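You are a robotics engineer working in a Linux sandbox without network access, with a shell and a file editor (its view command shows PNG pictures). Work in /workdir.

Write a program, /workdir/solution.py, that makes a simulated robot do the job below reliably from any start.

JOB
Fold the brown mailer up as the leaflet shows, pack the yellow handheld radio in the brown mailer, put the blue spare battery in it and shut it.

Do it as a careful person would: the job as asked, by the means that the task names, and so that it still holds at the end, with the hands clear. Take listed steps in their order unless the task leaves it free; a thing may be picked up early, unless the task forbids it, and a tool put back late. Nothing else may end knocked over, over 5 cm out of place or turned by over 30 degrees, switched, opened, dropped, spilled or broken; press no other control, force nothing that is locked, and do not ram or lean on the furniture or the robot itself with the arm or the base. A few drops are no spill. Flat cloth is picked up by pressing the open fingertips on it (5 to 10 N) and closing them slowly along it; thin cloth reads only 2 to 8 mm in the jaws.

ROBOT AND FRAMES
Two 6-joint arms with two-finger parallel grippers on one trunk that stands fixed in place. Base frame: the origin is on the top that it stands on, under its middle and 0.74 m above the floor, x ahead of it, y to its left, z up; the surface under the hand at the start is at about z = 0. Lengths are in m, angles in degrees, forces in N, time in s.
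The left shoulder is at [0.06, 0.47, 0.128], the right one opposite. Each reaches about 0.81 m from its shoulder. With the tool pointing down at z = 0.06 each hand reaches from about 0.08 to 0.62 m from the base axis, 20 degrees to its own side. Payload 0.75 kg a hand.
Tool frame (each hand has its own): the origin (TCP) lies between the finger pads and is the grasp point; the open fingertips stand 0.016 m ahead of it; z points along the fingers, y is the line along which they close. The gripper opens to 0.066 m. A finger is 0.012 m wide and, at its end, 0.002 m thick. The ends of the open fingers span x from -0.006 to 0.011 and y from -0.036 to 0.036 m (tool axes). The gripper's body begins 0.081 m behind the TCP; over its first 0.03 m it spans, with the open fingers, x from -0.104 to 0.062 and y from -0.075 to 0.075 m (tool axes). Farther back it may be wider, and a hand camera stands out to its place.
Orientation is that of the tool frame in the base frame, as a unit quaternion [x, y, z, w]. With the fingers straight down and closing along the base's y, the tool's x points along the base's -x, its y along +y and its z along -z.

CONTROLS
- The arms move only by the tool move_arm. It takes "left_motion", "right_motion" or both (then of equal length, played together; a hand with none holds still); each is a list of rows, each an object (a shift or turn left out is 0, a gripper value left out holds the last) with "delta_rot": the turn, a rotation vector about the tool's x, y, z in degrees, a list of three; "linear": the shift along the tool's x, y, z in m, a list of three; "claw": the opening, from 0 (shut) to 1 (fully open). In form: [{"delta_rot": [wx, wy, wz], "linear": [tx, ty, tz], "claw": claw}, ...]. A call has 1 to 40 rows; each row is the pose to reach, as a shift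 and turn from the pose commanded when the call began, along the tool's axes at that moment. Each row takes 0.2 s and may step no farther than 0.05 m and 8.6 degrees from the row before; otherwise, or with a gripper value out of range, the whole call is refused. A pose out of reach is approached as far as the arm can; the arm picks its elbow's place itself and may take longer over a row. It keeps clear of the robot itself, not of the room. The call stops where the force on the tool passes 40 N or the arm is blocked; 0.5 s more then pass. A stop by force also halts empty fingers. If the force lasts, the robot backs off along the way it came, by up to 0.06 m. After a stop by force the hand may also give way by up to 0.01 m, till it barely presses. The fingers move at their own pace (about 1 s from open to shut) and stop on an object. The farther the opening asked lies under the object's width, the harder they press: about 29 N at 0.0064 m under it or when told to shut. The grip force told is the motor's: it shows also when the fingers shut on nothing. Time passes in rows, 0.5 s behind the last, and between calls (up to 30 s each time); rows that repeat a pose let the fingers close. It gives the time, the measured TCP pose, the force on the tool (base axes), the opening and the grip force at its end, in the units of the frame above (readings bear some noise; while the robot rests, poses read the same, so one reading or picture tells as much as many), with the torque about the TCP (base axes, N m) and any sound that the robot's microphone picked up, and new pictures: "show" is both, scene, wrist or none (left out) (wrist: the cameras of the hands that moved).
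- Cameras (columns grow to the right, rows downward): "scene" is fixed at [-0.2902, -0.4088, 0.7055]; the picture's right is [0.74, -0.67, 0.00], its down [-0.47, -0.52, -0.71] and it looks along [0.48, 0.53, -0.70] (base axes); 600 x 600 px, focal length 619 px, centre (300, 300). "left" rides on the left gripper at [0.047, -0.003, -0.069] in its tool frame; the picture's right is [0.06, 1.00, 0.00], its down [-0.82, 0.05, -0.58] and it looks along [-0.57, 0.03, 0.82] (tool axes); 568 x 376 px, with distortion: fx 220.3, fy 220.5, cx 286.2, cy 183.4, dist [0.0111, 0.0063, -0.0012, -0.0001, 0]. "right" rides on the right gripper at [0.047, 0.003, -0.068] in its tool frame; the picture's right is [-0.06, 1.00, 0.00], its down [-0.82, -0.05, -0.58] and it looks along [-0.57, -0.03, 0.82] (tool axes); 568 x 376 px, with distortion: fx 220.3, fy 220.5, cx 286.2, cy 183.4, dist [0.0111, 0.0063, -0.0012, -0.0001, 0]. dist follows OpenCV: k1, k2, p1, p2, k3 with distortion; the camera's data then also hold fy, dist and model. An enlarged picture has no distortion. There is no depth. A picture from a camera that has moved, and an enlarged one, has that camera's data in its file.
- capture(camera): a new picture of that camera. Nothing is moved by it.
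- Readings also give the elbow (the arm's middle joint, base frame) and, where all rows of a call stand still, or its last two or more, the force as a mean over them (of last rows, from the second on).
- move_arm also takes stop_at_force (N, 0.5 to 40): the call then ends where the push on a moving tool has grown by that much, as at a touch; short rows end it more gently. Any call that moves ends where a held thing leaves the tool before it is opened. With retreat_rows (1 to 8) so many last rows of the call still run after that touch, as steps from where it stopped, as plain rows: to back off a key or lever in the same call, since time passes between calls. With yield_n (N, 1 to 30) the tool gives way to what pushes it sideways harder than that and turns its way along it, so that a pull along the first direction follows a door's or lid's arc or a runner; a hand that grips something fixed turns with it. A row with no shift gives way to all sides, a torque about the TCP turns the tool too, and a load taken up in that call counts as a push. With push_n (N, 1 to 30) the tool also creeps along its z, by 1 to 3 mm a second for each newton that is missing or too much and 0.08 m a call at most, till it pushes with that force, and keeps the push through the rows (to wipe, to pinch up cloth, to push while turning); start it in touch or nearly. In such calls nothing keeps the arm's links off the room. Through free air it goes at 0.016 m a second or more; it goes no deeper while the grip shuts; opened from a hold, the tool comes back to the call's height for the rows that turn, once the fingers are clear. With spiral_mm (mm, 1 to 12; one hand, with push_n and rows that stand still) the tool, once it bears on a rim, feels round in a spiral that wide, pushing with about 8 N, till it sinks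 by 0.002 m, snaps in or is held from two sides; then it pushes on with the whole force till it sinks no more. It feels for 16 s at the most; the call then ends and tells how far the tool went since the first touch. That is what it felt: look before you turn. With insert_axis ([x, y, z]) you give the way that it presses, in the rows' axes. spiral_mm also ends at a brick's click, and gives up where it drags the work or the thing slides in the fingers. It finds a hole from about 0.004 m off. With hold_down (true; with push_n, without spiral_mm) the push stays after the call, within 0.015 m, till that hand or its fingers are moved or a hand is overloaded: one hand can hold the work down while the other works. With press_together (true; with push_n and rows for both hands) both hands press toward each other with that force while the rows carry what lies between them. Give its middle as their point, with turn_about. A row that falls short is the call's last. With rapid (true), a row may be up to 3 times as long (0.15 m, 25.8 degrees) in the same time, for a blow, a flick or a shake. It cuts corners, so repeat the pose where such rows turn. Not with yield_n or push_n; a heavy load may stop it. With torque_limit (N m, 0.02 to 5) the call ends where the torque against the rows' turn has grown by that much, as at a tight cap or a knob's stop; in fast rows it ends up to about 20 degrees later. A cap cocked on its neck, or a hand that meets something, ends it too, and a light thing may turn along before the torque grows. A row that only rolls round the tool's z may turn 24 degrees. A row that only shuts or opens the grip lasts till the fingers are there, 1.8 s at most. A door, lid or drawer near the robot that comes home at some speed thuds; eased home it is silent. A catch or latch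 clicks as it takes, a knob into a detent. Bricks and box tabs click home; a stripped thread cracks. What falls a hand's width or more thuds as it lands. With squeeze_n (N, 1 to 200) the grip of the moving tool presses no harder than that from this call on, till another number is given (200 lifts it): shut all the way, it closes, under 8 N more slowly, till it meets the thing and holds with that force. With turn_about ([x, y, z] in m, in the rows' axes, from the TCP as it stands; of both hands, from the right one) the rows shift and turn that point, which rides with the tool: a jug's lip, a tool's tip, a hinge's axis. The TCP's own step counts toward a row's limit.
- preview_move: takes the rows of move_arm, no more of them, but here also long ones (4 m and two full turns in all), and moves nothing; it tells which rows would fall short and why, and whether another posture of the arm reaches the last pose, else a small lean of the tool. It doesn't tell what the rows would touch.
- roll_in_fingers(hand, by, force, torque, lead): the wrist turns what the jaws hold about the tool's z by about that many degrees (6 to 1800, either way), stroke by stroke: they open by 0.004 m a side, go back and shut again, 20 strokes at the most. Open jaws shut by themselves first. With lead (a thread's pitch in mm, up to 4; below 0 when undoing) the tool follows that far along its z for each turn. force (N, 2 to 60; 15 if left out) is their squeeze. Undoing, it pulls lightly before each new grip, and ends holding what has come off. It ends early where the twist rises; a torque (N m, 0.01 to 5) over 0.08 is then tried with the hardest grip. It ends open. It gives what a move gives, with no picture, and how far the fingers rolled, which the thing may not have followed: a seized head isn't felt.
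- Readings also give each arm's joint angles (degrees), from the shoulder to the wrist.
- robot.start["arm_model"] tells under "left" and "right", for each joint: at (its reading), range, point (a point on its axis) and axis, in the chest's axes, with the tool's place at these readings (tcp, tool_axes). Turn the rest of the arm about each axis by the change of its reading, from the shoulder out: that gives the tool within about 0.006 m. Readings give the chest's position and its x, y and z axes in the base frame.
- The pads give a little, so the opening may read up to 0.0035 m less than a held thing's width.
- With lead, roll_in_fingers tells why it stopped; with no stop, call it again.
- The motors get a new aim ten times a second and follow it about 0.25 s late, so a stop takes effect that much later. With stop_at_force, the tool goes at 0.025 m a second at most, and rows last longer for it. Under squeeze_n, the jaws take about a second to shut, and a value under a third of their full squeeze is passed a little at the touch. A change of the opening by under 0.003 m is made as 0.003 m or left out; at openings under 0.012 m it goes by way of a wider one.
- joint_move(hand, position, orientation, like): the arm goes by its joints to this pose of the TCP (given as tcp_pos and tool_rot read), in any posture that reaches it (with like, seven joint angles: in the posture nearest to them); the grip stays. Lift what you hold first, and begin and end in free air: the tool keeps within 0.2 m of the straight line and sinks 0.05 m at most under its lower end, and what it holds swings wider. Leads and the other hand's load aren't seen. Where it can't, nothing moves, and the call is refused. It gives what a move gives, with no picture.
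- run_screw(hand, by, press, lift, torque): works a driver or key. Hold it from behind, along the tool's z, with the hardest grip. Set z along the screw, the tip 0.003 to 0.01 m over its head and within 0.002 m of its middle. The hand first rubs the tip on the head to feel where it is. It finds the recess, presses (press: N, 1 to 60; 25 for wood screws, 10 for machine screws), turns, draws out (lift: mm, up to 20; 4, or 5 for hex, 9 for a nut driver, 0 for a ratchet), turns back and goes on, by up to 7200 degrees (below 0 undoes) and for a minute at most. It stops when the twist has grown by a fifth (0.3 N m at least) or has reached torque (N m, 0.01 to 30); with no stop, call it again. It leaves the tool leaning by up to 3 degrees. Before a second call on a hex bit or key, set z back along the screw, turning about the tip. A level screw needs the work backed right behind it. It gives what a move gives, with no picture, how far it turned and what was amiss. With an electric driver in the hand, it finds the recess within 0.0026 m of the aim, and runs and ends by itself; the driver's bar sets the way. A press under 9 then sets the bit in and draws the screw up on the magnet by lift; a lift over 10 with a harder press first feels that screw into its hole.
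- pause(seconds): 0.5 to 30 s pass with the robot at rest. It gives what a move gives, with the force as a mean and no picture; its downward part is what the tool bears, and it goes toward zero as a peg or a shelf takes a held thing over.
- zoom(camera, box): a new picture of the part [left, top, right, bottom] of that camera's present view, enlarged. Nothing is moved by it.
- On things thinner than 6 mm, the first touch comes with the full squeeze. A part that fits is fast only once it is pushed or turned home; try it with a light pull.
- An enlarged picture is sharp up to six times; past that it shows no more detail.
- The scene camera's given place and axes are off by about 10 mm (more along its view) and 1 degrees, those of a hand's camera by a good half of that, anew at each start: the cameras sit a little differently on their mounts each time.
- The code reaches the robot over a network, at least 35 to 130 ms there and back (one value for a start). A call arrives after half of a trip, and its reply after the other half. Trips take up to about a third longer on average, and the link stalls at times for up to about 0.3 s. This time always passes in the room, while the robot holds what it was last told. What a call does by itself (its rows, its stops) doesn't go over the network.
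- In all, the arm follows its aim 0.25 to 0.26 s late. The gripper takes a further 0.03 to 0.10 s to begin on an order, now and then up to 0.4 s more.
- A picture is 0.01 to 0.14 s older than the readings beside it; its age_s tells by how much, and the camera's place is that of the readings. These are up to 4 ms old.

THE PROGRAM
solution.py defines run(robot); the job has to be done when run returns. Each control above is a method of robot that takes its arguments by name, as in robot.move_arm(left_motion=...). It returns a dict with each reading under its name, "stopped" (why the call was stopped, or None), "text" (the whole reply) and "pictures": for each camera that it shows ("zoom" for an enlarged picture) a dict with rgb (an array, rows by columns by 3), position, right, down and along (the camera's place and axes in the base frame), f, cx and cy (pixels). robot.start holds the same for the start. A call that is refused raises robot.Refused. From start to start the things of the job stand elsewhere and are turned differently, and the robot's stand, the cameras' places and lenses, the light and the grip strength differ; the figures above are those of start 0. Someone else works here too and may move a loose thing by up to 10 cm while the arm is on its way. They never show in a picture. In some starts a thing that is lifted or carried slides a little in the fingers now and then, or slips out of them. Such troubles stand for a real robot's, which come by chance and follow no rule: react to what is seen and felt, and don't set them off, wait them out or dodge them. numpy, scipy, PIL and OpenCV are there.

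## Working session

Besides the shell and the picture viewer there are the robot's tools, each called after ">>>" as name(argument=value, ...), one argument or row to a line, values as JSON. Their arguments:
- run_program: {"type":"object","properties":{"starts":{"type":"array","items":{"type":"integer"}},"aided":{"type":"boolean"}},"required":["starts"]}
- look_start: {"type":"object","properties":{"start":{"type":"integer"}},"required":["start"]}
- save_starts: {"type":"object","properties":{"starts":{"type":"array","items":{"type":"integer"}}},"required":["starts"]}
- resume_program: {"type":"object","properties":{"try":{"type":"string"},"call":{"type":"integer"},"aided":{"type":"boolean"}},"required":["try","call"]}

Start 0 reads:
time_s: 0.0
left_tcp_pos: [0.3809, 0.1698, 0.2046]
left_tool_rot: [0.003, 1.0, 0.007, -0.008]
left_contact_force: [0.3, -0.7, -0.3]
left_ft_torque: [0.02, -0.01, 0.01]
left_gripper_width: 0.0659
left_finger_force: 0.0
left_joint angles: [43.1, 16.8, 0.0, 72.0, 0.1, 92.4, 42.7]
left_elbow: [0.1648, 0.372, 0.3979]
right_tcp_pos: [0.33, -0.1225, 0.2394]
right_tool_rot: [-0.003, 1.0, -0.008, -0.007]
right_contact_force: [0.1, 0.1, 0.3]
right_ft_torque: [0.0, 0.0, -0.02]
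right_gripper_width: 0.0659
right_finger_force: 0.1
right_joint angles: [52.1, 17.6, 0.0, 64.1, 0.1, 99.5, 51.7]
right_elbow: [0.151, -0.353, 0.396]
chest position: [-0.0001, 0.0001, 0.128]
chest axes: [[1.0, 0.0, 0.0], [0.0, 1.0, 0.0], [0.0, 0.0, 1.0]]
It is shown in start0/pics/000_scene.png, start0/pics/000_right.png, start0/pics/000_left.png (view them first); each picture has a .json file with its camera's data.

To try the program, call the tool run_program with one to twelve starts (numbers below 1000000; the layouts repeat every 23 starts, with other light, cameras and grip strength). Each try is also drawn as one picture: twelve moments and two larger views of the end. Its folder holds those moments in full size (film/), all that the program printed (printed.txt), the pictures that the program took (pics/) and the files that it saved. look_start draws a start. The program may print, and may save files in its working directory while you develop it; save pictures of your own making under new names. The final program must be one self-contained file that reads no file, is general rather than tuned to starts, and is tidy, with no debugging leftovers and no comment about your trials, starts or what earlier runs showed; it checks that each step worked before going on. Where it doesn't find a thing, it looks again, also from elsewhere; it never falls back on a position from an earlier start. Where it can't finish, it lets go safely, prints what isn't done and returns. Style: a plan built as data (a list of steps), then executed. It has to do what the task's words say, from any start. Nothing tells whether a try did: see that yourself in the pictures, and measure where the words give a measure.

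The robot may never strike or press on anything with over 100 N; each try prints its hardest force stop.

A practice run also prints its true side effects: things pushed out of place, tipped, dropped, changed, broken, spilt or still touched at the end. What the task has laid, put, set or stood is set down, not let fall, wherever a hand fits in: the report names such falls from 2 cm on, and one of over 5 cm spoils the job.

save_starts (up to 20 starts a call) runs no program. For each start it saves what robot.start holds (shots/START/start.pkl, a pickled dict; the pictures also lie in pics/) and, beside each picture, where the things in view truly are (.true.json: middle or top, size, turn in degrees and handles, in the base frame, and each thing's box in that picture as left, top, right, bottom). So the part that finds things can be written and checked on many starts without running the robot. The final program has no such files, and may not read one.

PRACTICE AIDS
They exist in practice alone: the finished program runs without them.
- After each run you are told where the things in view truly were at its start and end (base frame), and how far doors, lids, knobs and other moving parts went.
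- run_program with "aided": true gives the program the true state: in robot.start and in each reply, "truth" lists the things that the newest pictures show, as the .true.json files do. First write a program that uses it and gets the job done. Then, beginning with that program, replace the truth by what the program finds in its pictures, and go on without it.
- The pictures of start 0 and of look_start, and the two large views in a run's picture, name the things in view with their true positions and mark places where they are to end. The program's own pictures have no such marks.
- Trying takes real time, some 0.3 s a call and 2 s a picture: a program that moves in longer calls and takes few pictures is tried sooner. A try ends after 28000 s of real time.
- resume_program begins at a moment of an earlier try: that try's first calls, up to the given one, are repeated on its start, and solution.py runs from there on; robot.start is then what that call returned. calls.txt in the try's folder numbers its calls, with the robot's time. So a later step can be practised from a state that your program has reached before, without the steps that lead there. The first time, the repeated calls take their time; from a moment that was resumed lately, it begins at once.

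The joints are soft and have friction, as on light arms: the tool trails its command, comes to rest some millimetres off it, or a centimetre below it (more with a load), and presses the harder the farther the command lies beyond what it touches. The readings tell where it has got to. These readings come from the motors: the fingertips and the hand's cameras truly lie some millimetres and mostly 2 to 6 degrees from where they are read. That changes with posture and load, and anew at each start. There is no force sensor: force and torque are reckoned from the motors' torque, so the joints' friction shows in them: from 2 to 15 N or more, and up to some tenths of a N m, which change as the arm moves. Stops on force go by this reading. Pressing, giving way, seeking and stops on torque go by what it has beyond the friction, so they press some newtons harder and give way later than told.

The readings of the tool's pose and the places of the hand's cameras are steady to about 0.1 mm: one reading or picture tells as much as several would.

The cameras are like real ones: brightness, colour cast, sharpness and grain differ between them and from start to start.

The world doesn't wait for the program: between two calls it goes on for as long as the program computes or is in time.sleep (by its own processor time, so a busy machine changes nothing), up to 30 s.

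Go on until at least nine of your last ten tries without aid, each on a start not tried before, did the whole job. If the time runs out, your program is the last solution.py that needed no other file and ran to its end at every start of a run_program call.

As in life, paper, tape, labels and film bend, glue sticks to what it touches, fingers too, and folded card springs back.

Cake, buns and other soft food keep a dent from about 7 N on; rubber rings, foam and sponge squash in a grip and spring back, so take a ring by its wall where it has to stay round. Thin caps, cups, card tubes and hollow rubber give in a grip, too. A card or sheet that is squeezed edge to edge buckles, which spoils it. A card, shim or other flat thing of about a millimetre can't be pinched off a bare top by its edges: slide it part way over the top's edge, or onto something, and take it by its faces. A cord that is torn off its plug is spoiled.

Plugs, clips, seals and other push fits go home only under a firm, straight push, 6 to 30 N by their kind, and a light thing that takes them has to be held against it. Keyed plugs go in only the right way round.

```bash
cd /workdir; ls -laR . | head -50; for f in start0/pics/*.json; do echo $f; cat $f; echo; done; nproc; free -g; python3 -V
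```

```text
.:
total 16
drwxr-xr-x  4 agent agent 4096 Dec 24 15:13 .
drwxr-xr-x 22 root  root  4096 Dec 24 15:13 ..
drwxr-xr-x  2 agent agent 4096 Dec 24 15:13 pics
drwxr-xr-x  3 agent agent 4096 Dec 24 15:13 start0

./pics:
total 8
drwxr-xr-x 2 agent agent 4096 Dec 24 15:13 .
drwxr-xr-x 4 agent agent 4096 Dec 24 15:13 ..

./start0:
total 12
drwxr-xr-x 3 agent agent 4096 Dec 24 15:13 .
drwxr-xr-x 4 agent agent 4096 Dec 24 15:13 ..
drwxr-xr-x 2 agent agent 4096 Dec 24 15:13 pics

./start0/pics:
total 1148
drwxr-xr-x 2 agent agent   4096 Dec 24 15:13 .
drwxr-xr-x 3 agent agent   4096 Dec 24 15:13 ..
-rw-r--r-- 1 agent agent    277 Jan  1  1970 000_left.json
-rw-r--r-- 1 agent agent 272003 Jan  1  1970 000_left.png
-rw-r--r-- 1 agent agent    279 Jan  1  1970 000_right.json
-rw-r--r-- 1 agent agent 263500 Jan  1  1970 000_right.png
-rw-r--r-- 1 agent agent    198 Jan  1  1970 000_scene.json
-rw-r--r-- 1 agent agent 610889 Jan  1  1970 000_scene.png
start0/pics/000_left.json
{"position": [0.3347, 0.1675, 0.2729], "right": [-0.0544, 0.9984, 0.0159], "down": [0.8261, 0.0361, 0.5624], "along": [0.5608, 0.0437, -0.8268], "f": 220.3, "cx": 286.2, "cy": 183.4, "fy": 220.5, "dist": [0.0111, 0.0063, -0.0012, -0.0001, 0], "model": "radial", "age_s": 0.042}
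start0/pics/000_right.json
{"position": [0.2856, -0.1194, 0.3072], "right": [0.0521, 0.9985, -0.0163], "down": [0.8248, -0.0338, 0.5644], "along": [0.563, -0.0429, -0.8253], "f": 220.3, "cx": 286.2, "cy": 183.4, "fy": 220.5, "dist": [0.0111, 0.0063, -0.0012, -0.0001, 0], "model": "radial", "age_s": 0.041}
start0/pics/000_scene.json
{"position": [-0.2902, -0.4088, 0.7055], "right": [0.7433, -0.6689, 0.0], "down": [-0.4681, -0.5201, -0.7144], "along": [0.4779, 0.531, -0.6997], "f": 618.6, "cx": 300.0, "cy": 300.0, "age_s": 0.07}
2
               total        used        free      shared  buff/cache   available
Mem:               3           0           3           0           0           3
Swap:              0           0           0
Python 3.13.15
```

View /workdir/start0/pics/000_scene.png

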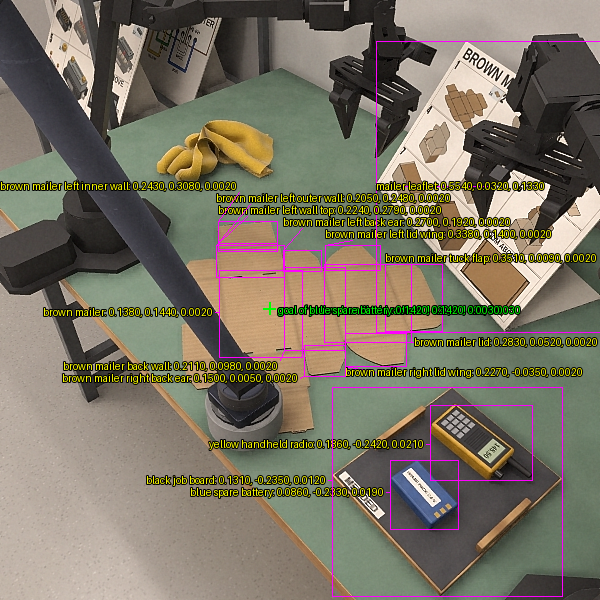

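View /workdir/start0/pics/000_right.png

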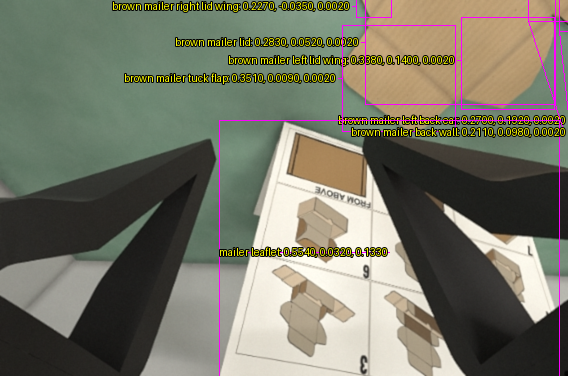

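View /workdir/start0/pics/000_left.png

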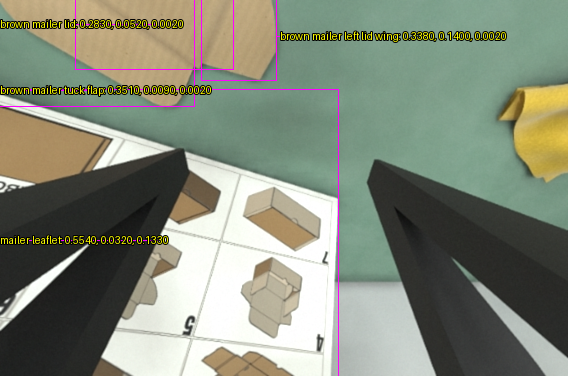

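>>> save_starts(
  starts=[0,1,2,3,4,5,6,7,8,9,10,11,12,13,14,15,16,17,18,19],
)

```text
shots/0: start.pkl, pics/000_scene.true.json, pics/000_right.true.json, pics/000_left.true.json
shots/1: start.pkl, pics/000_scene.true.json, pics/000_right.true.json, pics/000_left.true.json
shots/2: start.pkl, pics/000_scene.true.json, pics/000_right.true.json, pics/000_left.true.json
shots/3: start.pkl, pics/000_scene.true.json, pics/000_right.true.json, pics/000_left.true.json
shots/4: start.pkl, pics/000_scene.true.json, pics/000_right.true.json, pics/000_left.true.json
shots/5: start.pkl, pics/000_scene.true.json, pics/000_right.true.json, pics/000_left.true.json
shots/6: start.pkl, pics/000_scene.true.json, pics/000_right.true.json, pics/000_left.true.json
shots/7: start.pkl, pics/000_scene.true.json, pics/000_right.true.json, pics/000_left.true.json
shots/8: start.pkl, pics/000_scene.true.json, pics/000_right.true.json, pics/000_left.true.json
shots/9: start.pkl, pics/000_scene.true.json, pics/000_right.true.json, pics/000_left.true.json
shots/10: start.pkl, pics/000_scene.true.json, pics/000_right.true.json, pics/000_left.true.json
shots/11: start.pkl, pics/000_scene.true.json, pics/000_right.true.json, pics/000_left.true.json
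shots/12: start.pkl, pics/000_scene.true.json, pics/000_right.true.json, pics/000_left.true.json
shots/13: start.pkl, pics/000_scene.true.json, pics/000_right.true.json, pics/000_left.true.json
shots/14: start.pkl, pics/000_scene.true.json, pics/000_right.true.json, pics/000_left.true.json
shots/15: start.pkl, pics/000_scene.true.json, pics/000_right.true.json, pics/000_left.true.json
shots/16: start.pkl, pics/000_scene.true.json, pics/000_right.true.json, pics/000_left.true.json
shots/17: start.pkl, pics/000_scene.true.json, pics/000_right.true.json, pics/000_left.true.json
shots/18: start.pkl, pics/000_scene.true.json, pics/000_right.true.json, pics/000_left.true.json
shots/19: start.pkl, pics/000_scene.true.json, pics/000_right.true.json, pics/000_left.true.json
```

>>> look_start(
  start=1,
)

```text
time_s: 0.0
left_tcp_pos: [0.3341, 0.1124, 0.2043]
left_tool_rot: [0.004, 1.0, 0.009, -0.006]
left_contact_force: [0.5, -0.1, -0.3]
left_ft_torque: [-0.03, 0.0, -0.01]
left_gripper_width: 0.0659
left_finger_force: 0.0
left_joint angles: [52.5, 19.3, 0.0, 68.2, 0.0, 93.7, 52.1]
left_elbow: [0.1551, 0.3469, 0.3909]
right_tcp_pos: [0.3161, -0.1572, 0.2551]
right_tool_rot: [-0.004, 1.0, -0.007, -0.006]
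right_contact_force: [0.5, 0.3, 0.0]
right_ft_torque: [0.0, 0.02, 0.01]
right_gripper_width: 0.0659
right_finger_force: 0.0
right_joint angles: [50.7, 10.0, 0.0, 72.0, 0.1, 99.1, 50.1]
right_elbow: [0.1302, -0.3842, 0.4129]
chest position: [-0.0, 0.0, 0.1279]
chest axes: [[1.0, 0.0004, 0.0], [-0.0004, 1.0, 0.0], [0.0, 0.0, 1.0]]
pictures: runs/002_start1/pics/000_scene.png, runs/002_start1/pics/000_right.png, runs/002_start1/pics/000_left.png
```

```bash
cd /workdir; cat shots/0/pics/000_scene.true.json | python3 -m json.tool --compact | head -c 9000; echo; python3 -c "
import pickle
d=pickle.load(open('shots/0/start.pkl','rb'))
for k,v in d.items():
    if k=='pictures':
        for c,p in v.items(): print(c,{a:(b if a!='rgb' else b.shape) for a,b in p.items()})
    else: print(k,v)
"; pip list 2>/dev/null
```

```text
{"time_s":0.0,"things":[{"name":"brown mailer","centre":[0.138,0.144,0.002],"size":[0.181,0.108,0.003],"yaw":-122.0,"tilt":0,"foot_top_z":[0.0,0.003],"box":[219,270,302,357]},{"name":"yellow handheld radio","centre":[0.186,-0.242,0.021],"size":[0.125,0.05,0.022],"yaw":-90.0,"tilt":0,"foot_top_z":[0.01,0.032],"box":[430,405,532,480]},{"name":"brown mailer inside","top":[0.142,0.142,0.003],"size":[0.137,0.081],"yaw":-122.0},{"name":"blue spare battery","centre":[0.086,-0.233,0.019],"size":[0.072,0.044,0.017],"yaw":-97.0,"tilt":0,"foot_top_z":[0.01,0.027],"box":[390,460,458,529]},{"name":"brown mailer left lid wing","centre":[0.338,0.14,0.002],"handles":[[0.36,0.154,0.002]],"moves":"turns","axis":[0.84,-0.54,0.0],"pivot":[0.324,0.12,0.002],"now":0.0,"shut_open":[90.0,0.0],"box":[325,245,380,270]},{"name":"brown mailer left back ear","centre":[0.27,0.192,0.002],"handles":[[0.276,0.21,0.002]],"moves":"turns","axis":[0.84,-0.54,0.0],"pivot":[0.259,0.171,0.002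],"now":0.0,"shut_open":[90.0,0.0],"box":[283,250,321,271]},{"name":"mailer leaflet","centre":[0.554,0.032,0.133],"size":[0.42,0.193,0.265],"yaw":-109.0,"tilt":0,"foot_top_z":[0.0,0.265],"box":[376,41,600,332]},{"name":"brown mailer lid","centre":[0.283,0.052,0.002],"moves":"turns","axis":[-0.54,-0.84,0.0],"pivot":[0.239,0.08,0.002],"now":-0.0,"shut_open":[90.0,0.0],"box":[324,264,411,342]},{"name":"brown mailer tuck flap","centre":[0.351,0.009,0.002],"handles":[[0.369,-0.003,0.002]],"moves":"turns","axis":[-0.54,-0.84,0.0],"pivot":[0.327,0.024,0.002],"now":-0.0,"shut_open":[90.0,0.0],"box":[385,264,442,331]},{"name":"brown mailer right lid wing","centre":[0.227,-0.035,0.002],"handles":[[0.223,-0.061,0.002]],"moves":"turns","axis":[-0.84,0.54,0.0],"pivot":[0.239,-0.014,0.002],"now":0.0,"shut_open":[90.0,0.0],"box":[345,333,406,366]},{"name":"brown mailer back wall","centre":[0.211,0.098,0.002],"moves":"turns","axis":[-0.54,-0.84,0.0],"pivot":[0.184,0.115,0.002],"now":-0.0,"shut_open":[90.0,0.0],"box":[284,267,345,350]},{"name":"brown mailer left wall top","centre":[0.224,0.279,0.002],"moves":"turns","axis":[0.84,-0.54,0.0],"pivot":[0.222,0.276,0.002],"now":0.0,"shut_open":[90.0,0.0],"box":[218,243,277,251]},{"name":"brown mailer left outer wall","centre":[0.205,0.248,0.002],"moves":"turns","axis":[0.84,-0.54,0.0],"pivot":[0.187,0.221,0.002],"now":-0.0,"shut_open":[90.0,0.0],"box":[216,245,284,277]},{"name":"brown mailer left inner wall","centre":[0.243,0.308,0.002],"handles":[[0.256,0.329,0.002]],"moves":"turns","axis":[0.84,-0.54,0.0],"pivot":[0.225,0.281,0.002],"now":0.0,"shut_open":[90.0,0.0],"box":[218,221,277,249]},{"name":"brown mailer right back ear","centre":[0.15,0.005,0.002],"handles":[[0.137,-0.009,0.002]],"moves":"turns","axis":[-0.84,0.54,0.0],"pivot":[0.165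,0.024,0.002],"now":0.0,"shut_open":[90.0,0.0],"box":[304,345,345,376]},{"name":"black job board","centre":[0.131,-0.235,0.012],"size":[0.18,0.22,0.024],"yaw":-93.0,"tilt":0,"foot_top_z":[0.0,0.024],"box":[332,387,562,596]}]}

stopped None
text time_s: 0.0
left_tcp_pos: [0.3809, 0.1698, 0.2046]
left_tool_rot: [0.003, 1.0, 0.007, -0.008]
left_contact_force: [0.3, -0.7, -0.3]
left_ft_torque: [0.02, -0.01, 0.01]
left_gripper_width: 0.0659
left_finger_force: 0.0
left_joint angles: [43.1, 16.8, 0.0, 72.0, 0.1, 92.4, 42.7]
left_elbow: [0.1648, 0.372, 0.3979]
right_tcp_pos: [0.33, -0.1225, 0.2394]
right_tool_rot: [-0.003, 1.0, -0.008, -0.007]
right_contact_force: [0.1, 0.1, 0.3]
right_ft_torque: [0.0, 0.0, -0.02]
right_gripper_width: 0.0659
right_finger_force: 0.1
right_joint angles: [52.1, 17.6, 0.0, 64.1, 0.1, 99.5, 51.7]
right_elbow: [0.151, -0.353, 0.396]
chest position: [-0.0001, 0.0001, 0.128]
chest axes: [[1.0, 0.0, 0.0], [0.0, 1.0, 0.0], [0.0, 0.0, 1.0]]
time_s 0.0
left_tcp_pos [0.3809, 0.1698, 0.2046]
left_tool_rot [0.003, 1.0, 0.007, -0.008]
left_contact_force [0.3, -0.7, -0.3]
left_ft_torque [0.02, -0.01, 0.01]
left_gripper_width 0.0659
left_finger_force 0.0
left_joint angles [43.1, 16.8, 0.0, 72.0, 0.1, 92.4, 42.7]
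left_elbow [0.1648, 0.372, 0.3979]
right_tcp_pos [0.33, -0.1225, 0.2394]
right_tool_rot [-0.003, 1.0, -0.008, -0.007]
right_contact_force [0.1, 0.1, 0.3]
right_ft_torque [0.0, 0.0, -0.02]
right_gripper_width 0.0659
right_finger_force 0.1
right_joint angles [52.1, 17.6, 0.0, 64.1, 0.1, 99.5, 51.7]
right_elbow [0.151, -0.353, 0.396]
chest position [-0.0001, 0.0001, 0.128]
chest axes [[1.0, 0.0, 0.0], [0.0, 1.0, 0.0], [0.0, 0.0, 1.0]]
scene {'position': array([-0.2902, -0.4088,  0.7055]), 'right': array([ 0.7433, -0.6689,  0.    ]), 'down': array([-0.4681, -0.5201, -0.7144]), 'along': array([ 0.4779,  0.531 , -0.6997]), 'f': 618.6, 'cx': 300.0, 'cy': 300.0, 'age_s': 0.07, 'rgb': (600, 600, 3)}
right {'position': array([ 0.2856, -0.1194,  0.3072]), 'right': array([ 0.0521,  0.9985, -0.0163]), 'down': array([ 0.8248, -0.0338,  0.5644]), 'along': array([ 0.563 , -0.0429, -0.8253]), 'f': 220.3, 'cx': 286.2, 'cy': 183.4, 'fy': 220.5, 'dist': array([ 0.0111,  0.0063, -0.0012, -0.0001,  0.    ]), 'model': 'radial', 'age_s': 0.041, 'rgb': (376, 568, 3)}
left {'position': array([0.3347, 0.1675, 0.2729]), 'right': array([-0.0544,  0.9984,  0.0159]), 'down': array([0.8261, 0.0361, 0.5624]), 'along': array([ 0.5608,  0.0437, -0.8268]), 'f': 220.3, 'cx': 286.2, 'cy': 183.4, 'fy': 220.5, 'dist': array([ 0.0111,  0.0063, -0.0012, -0.0001,  0.    ]), 'model': 'radial', 'age_s': 0.042, 'rgb': (376, 568, 3)}
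arm_model {'left': {'at': [43.07, 16.8, 0.0, 72.0, 0.06, 92.43, 42.71], 'range': [[-175.0, 175.0], [-104.0, 70.0], [0.0, 0.0], [2.0, 178.0], [-175.0, 175.0], [-105.0, 126.0], [-175.0, 175.0]], 'point': [[0.06, 0.47, -0.048], [0.06, 0.47, 0.0], [0.06, 0.47, 0.0], [0.165, 0.3719, 0.27], [0.3111, 0.2353, 0.2742], [0.3841, 0.1671, 0.2763], [0.3824, 0.1685, 0.1716]], 'axis': [[0.0, 0.0, -1.0], [0.6828, 0.7306, 0.0], [0.0, 0.0, 0.0], [0.6828, 0.7306, 0.0], [-0.7304, 0.6827, -0.021], [0.6829, 0.7306, -0.001], [0.0164, -0.0139, 0.9998]], 'slides': [False, False, False, False, False, False, False], 'tcp': [0.3809, 0.1698, 0.0766], 'tool_axes': [[-0.9999, 0.0053, 0.0156], [0.0055, 0.9999, 0.0138], [-0.0156, 0.0139, -0.9998]]}, 'right': {'at': [52.15, 17.62, 0.0, 64.09, 0.05, 99.54, 51.67], 'range': [[-175.0, 175.0], [-104.0, 70.0], [0.0, 0.0], [2.0, 178.0], [-175.0, 175.0], [-105.0, 126.0], [-175.0, 175.0]], 'point': [[0.06, -0.47, -0.048], [0.06, -0.47, 0.0], [0.06, -0.47, 0.0], [0.1506, -0.3535, 0.2679], [0.272, -0.1972, 0.2968], [0.3327, -0.1191, 0.3112], [0.3313, -0.1208, 0.2065]], 'axis': [[0.0, 0.0, 1.0], [-0.7896, 0.6137, 0.0], [0.0, 0.0, 0.0], [-0.7896, 0.6137, 0.0], [0.6072, 0.7813, 0.1442], [-0.7897, 0.6135, 0.0009], [-0.0141, -0.0167, -0.9998]], 'slides': [False, False, False, False, False, False, False], 'tcp': [0.33, -0.1224, 0.1115], 'tool_axes': [[-0.9999, -0.0075, 0.0135], [-0.0077, 0.9998, -0.0166], [-0.0133, -0.0167, -0.9998]]}}
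```

>>> save_starts(
  starts=[20,21,22,23,24,25],
)

```text
shots/20: start.pkl, pics/000_scene.true.json, pics/000_right.true.json, pics/000_left.true.json
shots/21: start.pkl, pics/000_scene.true.json, pics/000_right.true.json, pics/000_left.true.json
shots/22: start.pkl, pics/000_scene.true.json, pics/000_right.true.json, pics/000_left.true.json
shots/23: start.pkl, pics/000_scene.true.json, pics/000_right.true.json, pics/000_left.true.json
shots/24: start.pkl, pics/000_scene.true.json, pics/000_right.true.json, pics/000_left.true.json
shots/25: start.pkl, pics/000_scene.true.json, pics/000_right.true.json, pics/000_left.true.json
```

View /workdir/runs/002_start1/pics/000_scene.png

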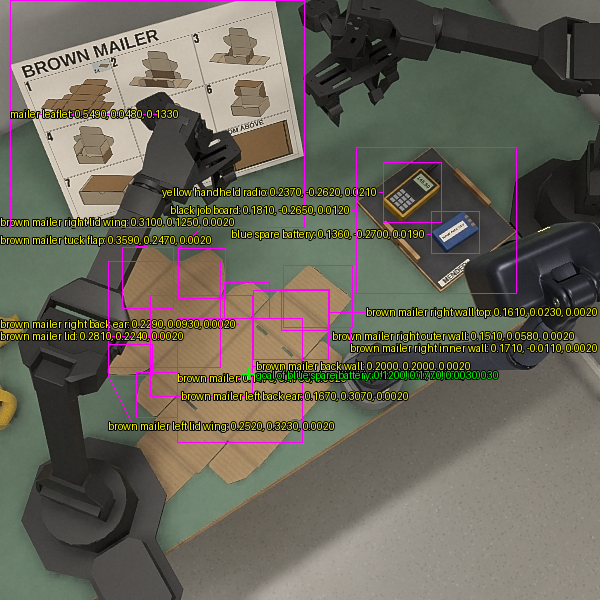

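```bash
cd /workdir; mkdir -p dev tmp; cat > dev/montage.py <<'E'
import pickle,numpy as np,cv2,json
from PIL import Image
for k in range(4):
    ims=[]
    for s in range(k*6,k*6+6):
        d=pickle.load(open(f'shots/{s}/start.pkl','rb'))
        im=d['pictures']['scene']['rgb'].copy()
        cv2.putText(im,str(s),(10,30),0,1,(255,0,0),2)
        ims.append(im)
    Image.fromarray(np.vstack([np.hstack(ims[:3]),np.hstack(ims[3:])])).save(f'tmp/m{k}.png')
for s in range(26):
    d=pickle.load(open(f'shots/{s}/start.pkl','rb'))
    T={}
    for c in ['scene','left','right']:
        for t in json.load(open(f'shots/{s}/pics/000_{c}.true.json'))['things']: T[t['name']]=t
    print(s,d['pictures']['scene']['position'],d['pictures']['scene']['f'])
    for n in ['brown mailer','brown mailer inside','yellow handheld radio','blue spare battery','black job board','mailer leaflet']:
        t=T.get(n)
        if t: print('   ',n,t.get('centre',t.get('top')),t['size'],t['yaw'])
    print('    other',[n for n in T if 'mailer' not in n and n not in ('yellow handheld radio','blue spare battery','black job board')])
E
python3 dev/montage.py
```

```text
0 [-0.2902 -0.4088  0.7055] 618.6
    brown mailer [0.138, 0.144, 0.002] [0.181, 0.108, 0.003] -122.0
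    brown mailer inside [0.142, 0.142, 0.003] [0.137, 0.081] -122.0
    yellow handheld radio [0.186, -0.242, 0.021] [0.125, 0.05, 0.022] -90.0
    blue spare battery [0.086, -0.233, 0.019] [0.072, 0.044, 0.017] -97.0
    black job board [0.131, -0.235, 0.012] [0.18, 0.22, 0.024] -93.0
    mailer leaflet [0.554, 0.032, 0.133] [0.42, 0.193, 0.265] -109.0
    other []
1 [-0.2386  0.3009  1.3031] 824.2
    brown mailer [0.117, 0.176, 0.002] [0.181, 0.108, 0.003] -74.0
    brown mailer inside [0.12, 0.177, 0.003] [0.137, 0.081] -74.0
    yellow handheld radio [0.237, -0.262, 0.021] [0.125, 0.05, 0.022] -81.0
    blue spare battery [0.136, -0.27, 0.019] [0.072, 0.044, 0.017] -88.0
    black job board [0.181, -0.265, 0.012] [0.18, 0.22, 0.024] -84.0
    mailer leaflet [0.549, 0.048, 0.133] [0.42, 0.193, 0.265] -103.0
    other []
2 [-0.5985 -0.4246  1.045 ] 784.4
    brown mailer [0.159, 0.119, 0.002] [0.181, 0.108, 0.003] -57.0
    brown mailer inside [0.162, 0.121, 0.003] [0.137, 0.081] -57.0
    yellow handheld radio [0.16, -0.244, 0.021] [0.125, 0.05, 0.022] -79.0
    blue spare battery [0.06, -0.254, 0.019] [0.072, 0.044, 0.017] -86.0
    mailer leaflet [0.562, 0.004, 0.133] [0.42, 0.193, 0.265] -104.0
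    other []
3 [-0.2654  0.3474  0.9172] 542.8
    brown mailer [0.157, 0.154, 0.002] [0.181, 0.108, 0.003] -70.0
    brown mailer inside [0.161, 0.156, 0.003] [0.137, 0.081] -70.0
    yellow handheld radio [0.177, -0.247, 0.021] [0.125, 0.05, 0.022] -83.0
    blue spare battery [0.076, -0.25, 0.019] [0.072, 0.044, 0.017] -90.0
    black job board [0.121, -0.247, 0.012] [0.18, 0.22, 0.024] -86.0
    mailer leaflet [0.549, 0.151, 0.133] [0.42, 0.193, 0.265] -81.0
    other []
4 [-0.2348  0.4783  0.8496] 521.3
    brown mailer [0.111, 0.15, 0.002] [0.181, 0.108, 0.003] -95.0
    brown mailer inside [0.115, 0.15, 0.003] [0.137, 0.081] -95.0
    yellow handheld radio [0.191, -0.265, 0.021] [0.125, 0.05, 0.022] -79.0
    blue spare battery [0.091, -0.275, 0.019] [0.072, 0.044, 0.017] -86.0
    black job board [0.136, -0.269, 0.012] [0.18, 0.22, 0.024] -82.0
    mailer leaflet [0.527, 0.134, 0.133] [0.42, 0.193, 0.265] -82.0
    other []
5 [-0.3975 -0.4841  0.589 ] 657.4
    brown mailer [0.139, 0.123, 0.002] [0.181, 0.108, 0.003] -98.0
    brown mailer inside [0.143, 0.122, 0.003] [0.137, 0.081] -98.0
    yellow handheld radio [0.174, -0.246, 0.021] [0.125, 0.05, 0.022] -89.0
    blue spare battery [0.074, -0.238, 0.019] [0.072, 0.044, 0.017] -96.0
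    black job board [0.119, -0.24, 0.012] [0.18, 0.22, 0.024] -92.0
    mailer leaflet [0.581, 0.078, 0.133] [0.42, 0.193, 0.265] -95.0
    other []
6 [-0.0381  0.1028  1.0393] 517.0
    brown mailer [0.15, 0.155, 0.002] [0.181, 0.108, 0.003] -85.0
    brown mailer inside [0.154, 0.156, 0.003] [0.137, 0.081] -85.0
    yellow handheld radio [0.178, -0.256, 0.021] [0.125, 0.05, 0.022] -85.0
    blue spare battery [0.077, -0.257, 0.019] [0.072, 0.044, 0.017] -92.0
    mailer leaflet [0.564, 0.064, 0.133] [0.42, 0.193, 0.265] -88.0
    other []
7 [0.0592 0.0331 1.0116] 576.5
    brown mailer [0.153, 0.131, 0.002] [0.181, 0.108, 0.003] -57.0
    brown mailer inside [0.156, 0.133, 0.003] [0.137, 0.081] -57.0
    yellow handheld radio [0.204, -0.23, 0.021] [0.125, 0.05, 0.022] -74.0
    blue spare battery [0.105, -0.25, 0.019] [0.072, 0.044, 0.017] -81.0
    black job board [0.149, -0.24, 0.012] [0.18, 0.22, 0.024] -77.0
    mailer leaflet [0.558, 0.029, 0.133] [0.42, 0.193, 0.265] -99.0
    other []
8 [-0.7111  1.5605  1.4441] 824.2
    brown mailer [0.142, 0.056, 0.002] [0.181, 0.108, 0.003] -75.0
    brown mailer inside [0.146, 0.058, 0.003] [0.137, 0.081] -75.0
    yellow handheld radio [0.213, -0.263, 0.021] [0.125, 0.05, 0.022] -81.0
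    blue spare battery [0.112, -0.27, 0.019] [0.072, 0.044, 0.017] -88.0
    black job board [0.157, -0.265, 0.012] [0.18, 0.22, 0.024] -84.0
    other ['duster']
9 [-0.7624 -0.4543  0.7928] 824.2
    brown mailer [0.084, 0.143, 0.002] [0.181, 0.108, 0.003] -90.0
    brown mailer inside [0.088, 0.143, 0.003] [0.137, 0.081] -90.0
    yellow handheld radio [0.135, -0.225, 0.021] [0.125, 0.05, 0.022] -89.0
    blue spare battery [0.034, -0.218, 0.019] [0.072, 0.044, 0.017] -96.0
    black job board [0.079, -0.22, 0.012] [0.18, 0.22, 0.024] -92.0
    mailer leaflet [0.554, 0.054, 0.133] [0.42, 0.193, 0.265] -106.0
    other []
10 [-0.2965  0.5269  0.6737] 599.1
    brown mailer [0.162, 0.124, 0.002] [0.181, 0.108, 0.003] -78.0
    brown mailer inside [0.166, 0.124, 0.003] [0.137, 0.081] -78.0
    yellow handheld radio [0.207, -0.222, 0.021] [0.125, 0.05, 0.022] -86.0
    blue spare battery [0.106, -0.221, 0.019] [0.072, 0.044, 0.017] -93.0
    black job board [0.151, -0.22, 0.012] [0.18, 0.22, 0.024] -89.0
    mailer leaflet [0.548, 0.004, 0.133] [0.42, 0.193, 0.265] -93.0
    other []
11 [-0.2638  0.5631  1.1716] 683.8
    brown mailer [0.159, 0.108, 0.002] [0.181, 0.108, 0.003] -122.0
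    brown mailer inside [0.162, 0.106, 0.003] [0.137, 0.081] -122.0
    yellow handheld radio [0.197, -0.249, 0.021] [0.125, 0.05, 0.022] -85.0
    blue spare battery [0.096, -0.249, 0.019] [0.072, 0.044, 0.017] -92.0
    black job board [0.141, -0.248, 0.012] [0.18, 0.22, 0.024] -88.0
    mailer leaflet [0.578, 0.13, 0.133] [0.42, 0.193, 0.265] -89.0
    other []
12 [-0.3534 -0.5098  0.7295] 740.3
    brown mailer [0.141, 0.109, 0.002] [0.181, 0.108, 0.003] -93.0
    brown mailer inside [0.145, 0.109, 0.003] [0.137, 0.081] -93.0
    yellow handheld radio [0.17, -0.261, 0.021] [0.125, 0.05, 0.022] -79.0
    blue spare battery [0.07, -0.271, 0.019] [0.072, 0.044, 0.017] -86.0
    mailer leaflet [0.545, 0.18, 0.133] [0.42, 0.193, 0.265] -89.0
    other []
13 [-0.1986 -0.3813  0.8995] 641.9
    brown mailer [0.084, 0.152, 0.002] [0.181, 0.108, 0.003] -89.0
    brown mailer inside [0.088, 0.152, 0.003] [0.137, 0.081] -89.0
    yellow handheld radio [0.137, -0.25, 0.021] [0.125, 0.05, 0.022] -84.0
    blue spare battery [0.037, -0.251, 0.019] [0.072, 0.044, 0.017] -91.0
    black job board [0.082, -0.249, 0.012] [0.18, 0.22, 0.024] -87.0
    mailer leaflet [0.567, 0.15, 0.133] [0.42, 0.193, 0.265] -96.0
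    other []
14 [-0.0866 -0.4685  0.8908] 650.9
    brown mailer [0.156, 0.147, 0.002] [0.181, 0.108, 0.003] -92.0
    brown mailer inside [0.16, 0.147, 0.003] [0.137, 0.081] -92.0
    yellow handheld radio [0.136, -0.223, 0.021] [0.125, 0.05, 0.022] -86.0
    blue spare battery [0.035, -0.221, 0.019] [0.072, 0.044, 0.017] -93.0
    mailer leaflet [0.565, -0.026, 0.133] [0.42, 0.193, 0.265] -82.0
    other []
15 [-0.4818  0.5935  0.4201] 538.2
    brown mailer [0.162, 0.095, 0.002] [0.181, 0.108, 0.003] -56.0
    brown mailer inside [0.165, 0.097, 0.003] [0.137, 0.081] -56.0
    yellow handheld radio [0.173, -0.256, 0.021] [0.125, 0.05, 0.022] -78.0
    blue spare battery [0.073, -0.27, 0.019] [0.072, 0.044, 0.017] -85.0
    mailer leaflet [0.549, 0.144, 0.133] [0.42, 0.193, 0.265] -73.0
    other []
16 [-0.0576 -0.4913  0.8988] 553.1
    brown mailer [0.077, 0.167, 0.002] [0.181, 0.108, 0.003] -85.0
    brown mailer inside [0.081, 0.167, 0.003] [0.137, 0.081] -85.0
    yellow handheld radio [0.15, -0.239, 0.021] [0.125, 0.05, 0.022] -92.0
    blue spare battery [0.05, -0.227, 0.019] [0.072, 0.044, 0.017] -99.0
    black job board [0.095, -0.231, 0.012] [0.18, 0.22, 0.024] -95.0
    mailer leaflet [0.575, 0.028, 0.133] [0.42, 0.193, 0.265] -77.0
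    other []
17 [0.1437 0.6797 0.7686] 549.7
    brown mailer [0.144, 0.151, 0.002] [0.181, 0.108, 0.003] -109.0
    yellow handheld radio [0.133, -0.252, 0.021] [0.125, 0.05, 0.022] -88.0
    blue spare battery [0.032, -0.247, 0.019] [0.072, 0.044, 0.017] -95.0
    black job board [0.077, -0.248, 0.012] [0.18, 0.22, 0.024] -91.0
    mailer leaflet [0.576, 0.048, 0.133] [0.42, 0.193, 0.265] -100.0
    other []
18 [-0.0656  0.4855  0.8473] 577.4
    brown mailer [0.105, 0.148, 0.002] [0.181, 0.108, 0.003] -88.0
    brown mailer inside [0.109, 0.148, 0.003] [0.137, 0.081] -88.0
    yellow handheld radio [0.232, -0.287, 0.021] [0.125, 0.05, 0.022] -174.0
    blue spare battery [0.229, -0.187, 0.019] [0.072, 0.044, 0.017] 179.0
    black job board [0.232, -0.232, 0.012] [0.18, 0.22, 0.024] -177.0
    mailer leaflet [0.592, 0.076, 0.133] [0.42, 0.193, 0.265] -87.0
    other []
19 [-0.2181 -0.4017  0.8596] 605.3
    brown mailer [0.095, 0.177, 0.002] [0.181, 0.108, 0.003] -119.0
    brown mailer inside [0.098, 0.175, 0.003] [0.137, 0.081] -119.0
    yellow handheld radio [0.171, -0.234, 0.021] [0.125, 0.05, 0.022] -79.0
    blue spare battery [0.07, -0.245, 0.019] [0.072, 0.044, 0.017] -86.0
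    black job board [0.115, -0.239, 0.012] [0.18, 0.22, 0.024] -82.0
    mailer leaflet [0.545, 0.195, 0.133] [0.42, 0.193, 0.265] -85.0
    other []
20 [-0.1282 -0.4063  0.8412] 691.5
    brown mailer [0.131, 0.16, 0.002] [0.181, 0.108, 0.003] -74.0
    brown mailer inside [0.135, 0.161, 0.003] [0.137, 0.081] -74.0
    yellow handheld radio [0.17, -0.246, 0.021] [0.125, 0.05, 0.022] -88.0
    blue spare battery [0.07, -0.24, 0.019] [0.072, 0.044, 0.017] -95.0
    mailer leaflet [0.545, 0.058, 0.133] [0.42, 0.193, 0.265] -103.0
    other []
21 [-0.25   -0.3373  0.857 ] 624.1
    brown mailer [0.154, 0.099, 0.002] [0.181, 0.108, 0.003] -94.0
    brown mailer inside [0.158, 0.099, 0.003] [0.137, 0.081] -94.0
    yellow handheld radio [0.199, -0.24, 0.021] [0.125, 0.05, 0.022] -82.0
    blue spare battery [0.098, -0.246, 0.019] [0.072, 0.044, 0.017] -89.0
    mailer leaflet [0.57, 0.116, 0.133] [0.42, 0.193, 0.265] -99.0
    other []
22 [-0.2068 -0.487   0.738 ] 617.2
    brown mailer [0.157, 0.115, 0.002] [0.181, 0.108, 0.003] -81.0
    brown mailer inside [0.161, 0.115, 0.003] [0.137, 0.081] -81.0
    yellow handheld radio [0.265, -0.223, 0.021] [0.125, 0.05, 0.022] -11.0
    blue spare battery [0.238, -0.321, 0.019] [0.072, 0.044, 0.017] -18.0
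    black job board [0.248, -0.277, 0.012] [0.18, 0.22, 0.024] -14.0
    mailer leaflet [0.549, -0.005, 0.133] [0.42, 0.193, 0.265] -108.0
    other []
23 [-0.2393 -0.3711  0.7737] 625.5
    brown mailer [0.138, 0.144, 0.002] [0.181, 0.108, 0.003] -122.0
    brown mailer inside [0.142, 0.142, 0.003] [0.137, 0.081] -122.0
    yellow handheld radio [0.186, -0.242, 0.021] [0.125, 0.05, 0.022] -90.0
    blue spare battery [0.086, -0.233, 0.019] [0.072, 0.044, 0.017] -97.0
    black job board [0.131, -0.235, 0.012] [0.18, 0.22, 0.024] -93.0
    mailer leaflet [0.554, 0.032, 0.133] [0.42, 0.193, 0.265] -109.0
    other []
24 [-0.4243 -0.5063  1.0971] 822.2
    brown mailer [0.117, 0.176, 0.002] [0.181, 0.108, 0.003] -74.0
    brown mailer inside [0.12, 0.177, 0.003] [0.137, 0.081] -74.0
    yellow handheld radio [0.237, -0.262, 0.021] [0.125, 0.05, 0.022] -81.0
    blue spare battery [0.136, -0.27, 0.019] [0.072, 0.044, 0.017] -88.0
    black job board [0.181, -0.265, 0.012] [0.18, 0.22, 0.024] -84.0
    mailer leaflet [0.549, 0.048, 0.133] [0.42, 0.193, 0.265] -103.0
    other []
25 [-0.1559 -0.4068  0.8392] 686.7
    brown mailer [0.159, 0.119, 0.002] [0.181, 0.108, 0.003] -57.0
    brown mailer inside [0.162, 0.121, 0.003] [0.137, 0.081] -57.0
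    yellow handheld radio [0.16, -0.244, 0.021] [0.125, 0.05, 0.022] -79.0
    blue spare battery [0.06, -0.254, 0.019] [0.072, 0.044, 0.017] -86.0
    mailer leaflet [0.562, 0.004, 0.133] [0.42, 0.193, 0.265] -104.0
    other []
```

View /workdir/tmp/m0.png

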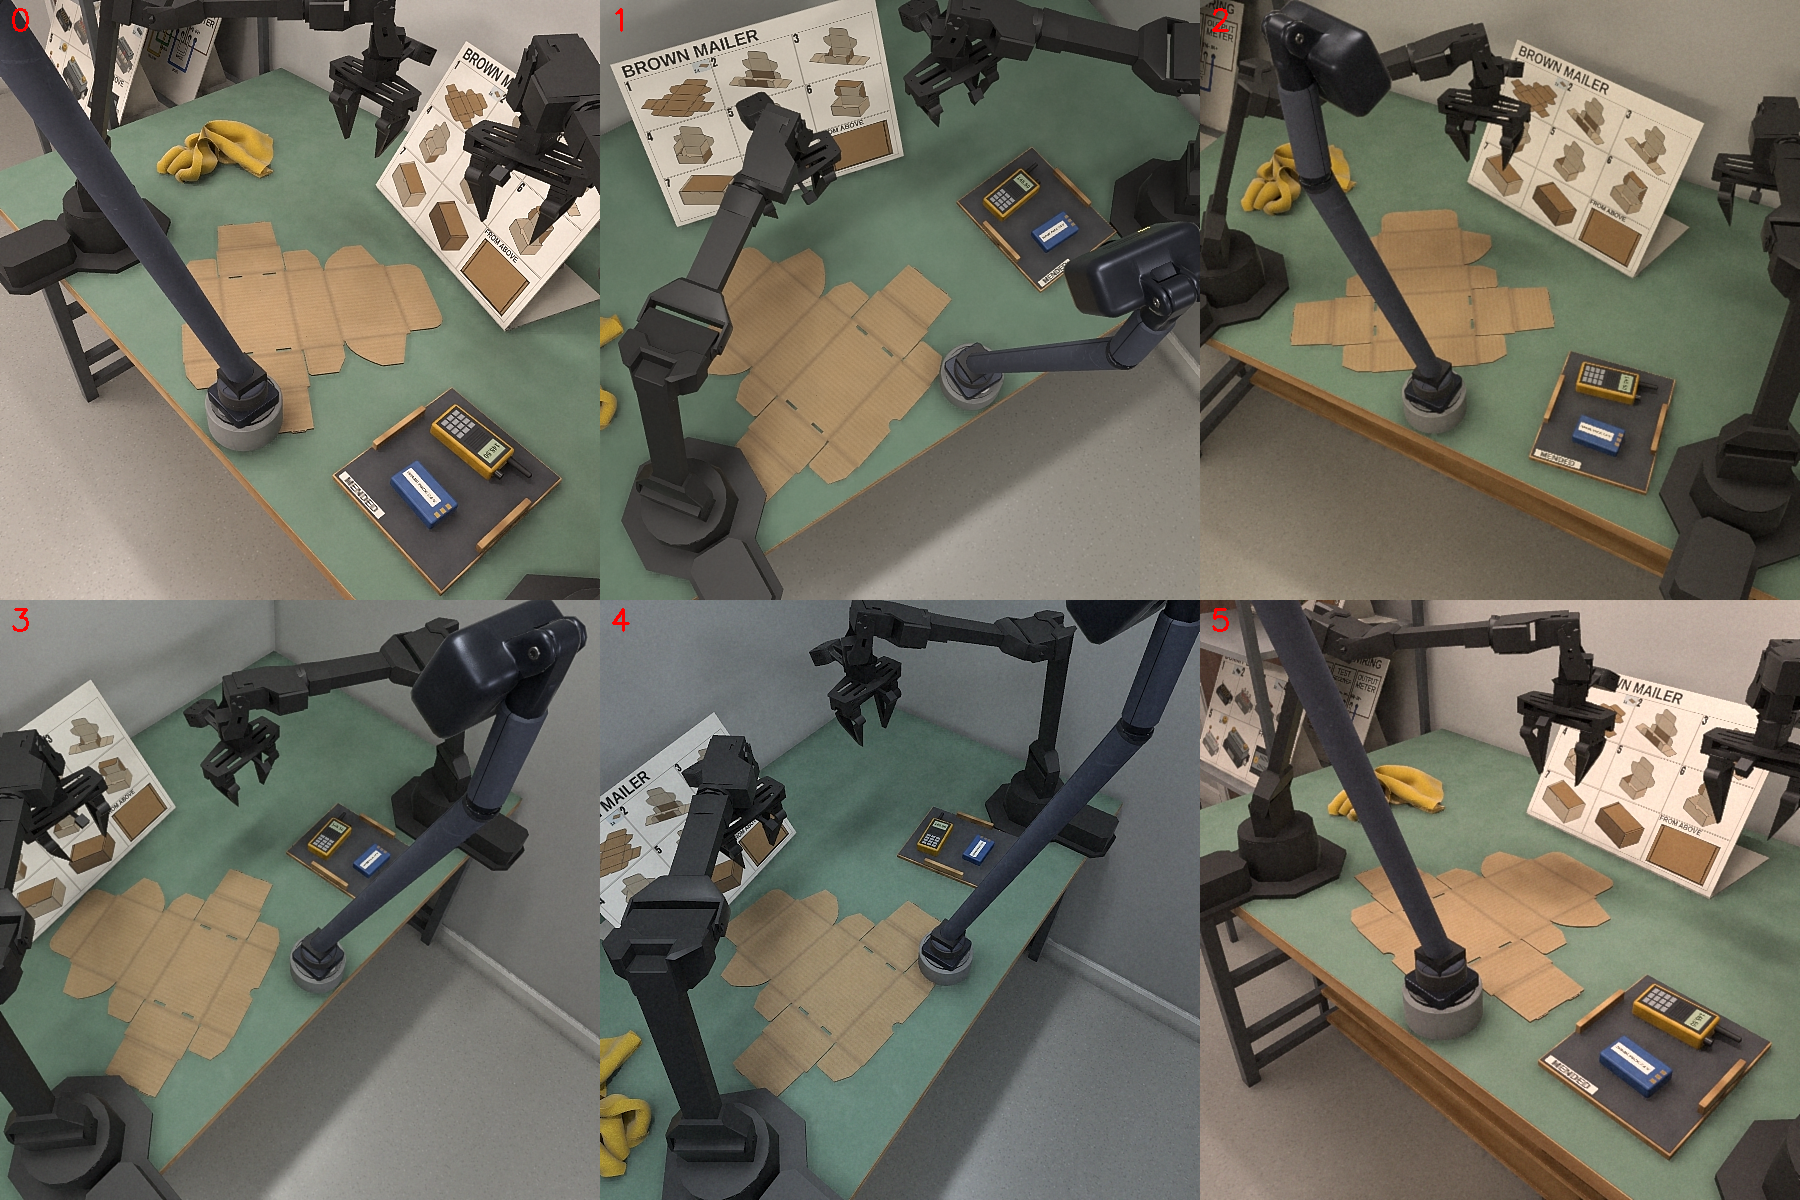

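```bash
cd /workdir; cat > solution.py <<'E'
import numpy as np, json
def run(robot):
    s=robot.start
    print(json.dumps(s.get('truth'),indent=0).replace('\n',' '))
    r=robot.joint_move(hand='left',position=[0.30,0.50,0.25],orientation=[0,1,0,0])
    print(r['text'])
    r=robot.joint_move(hand='right',position=[0.30,-0.45,0.25],orientation=[0,1,0,0])
    print(r.keys())
    r=robot.capture(camera='scene')
    print(r.keys())
    print(json.dumps(r.get('truth')))
    robot.zoom(camera='scene',box=[0,0,310,240])
    for b in ([10,40,120,140],[100,20,210,120],[180,0,290,100],[30,100,140,200],[110,80,220,180],[195,60,305,160],[40,150,150,240],[120,125,230,220],[205,100,315,200]):
        robot.zoom(camera='scene',box=b)
    robot.zoom(camera='scene',box=[80,230,360,510])
E
```

```text
(no output)
```

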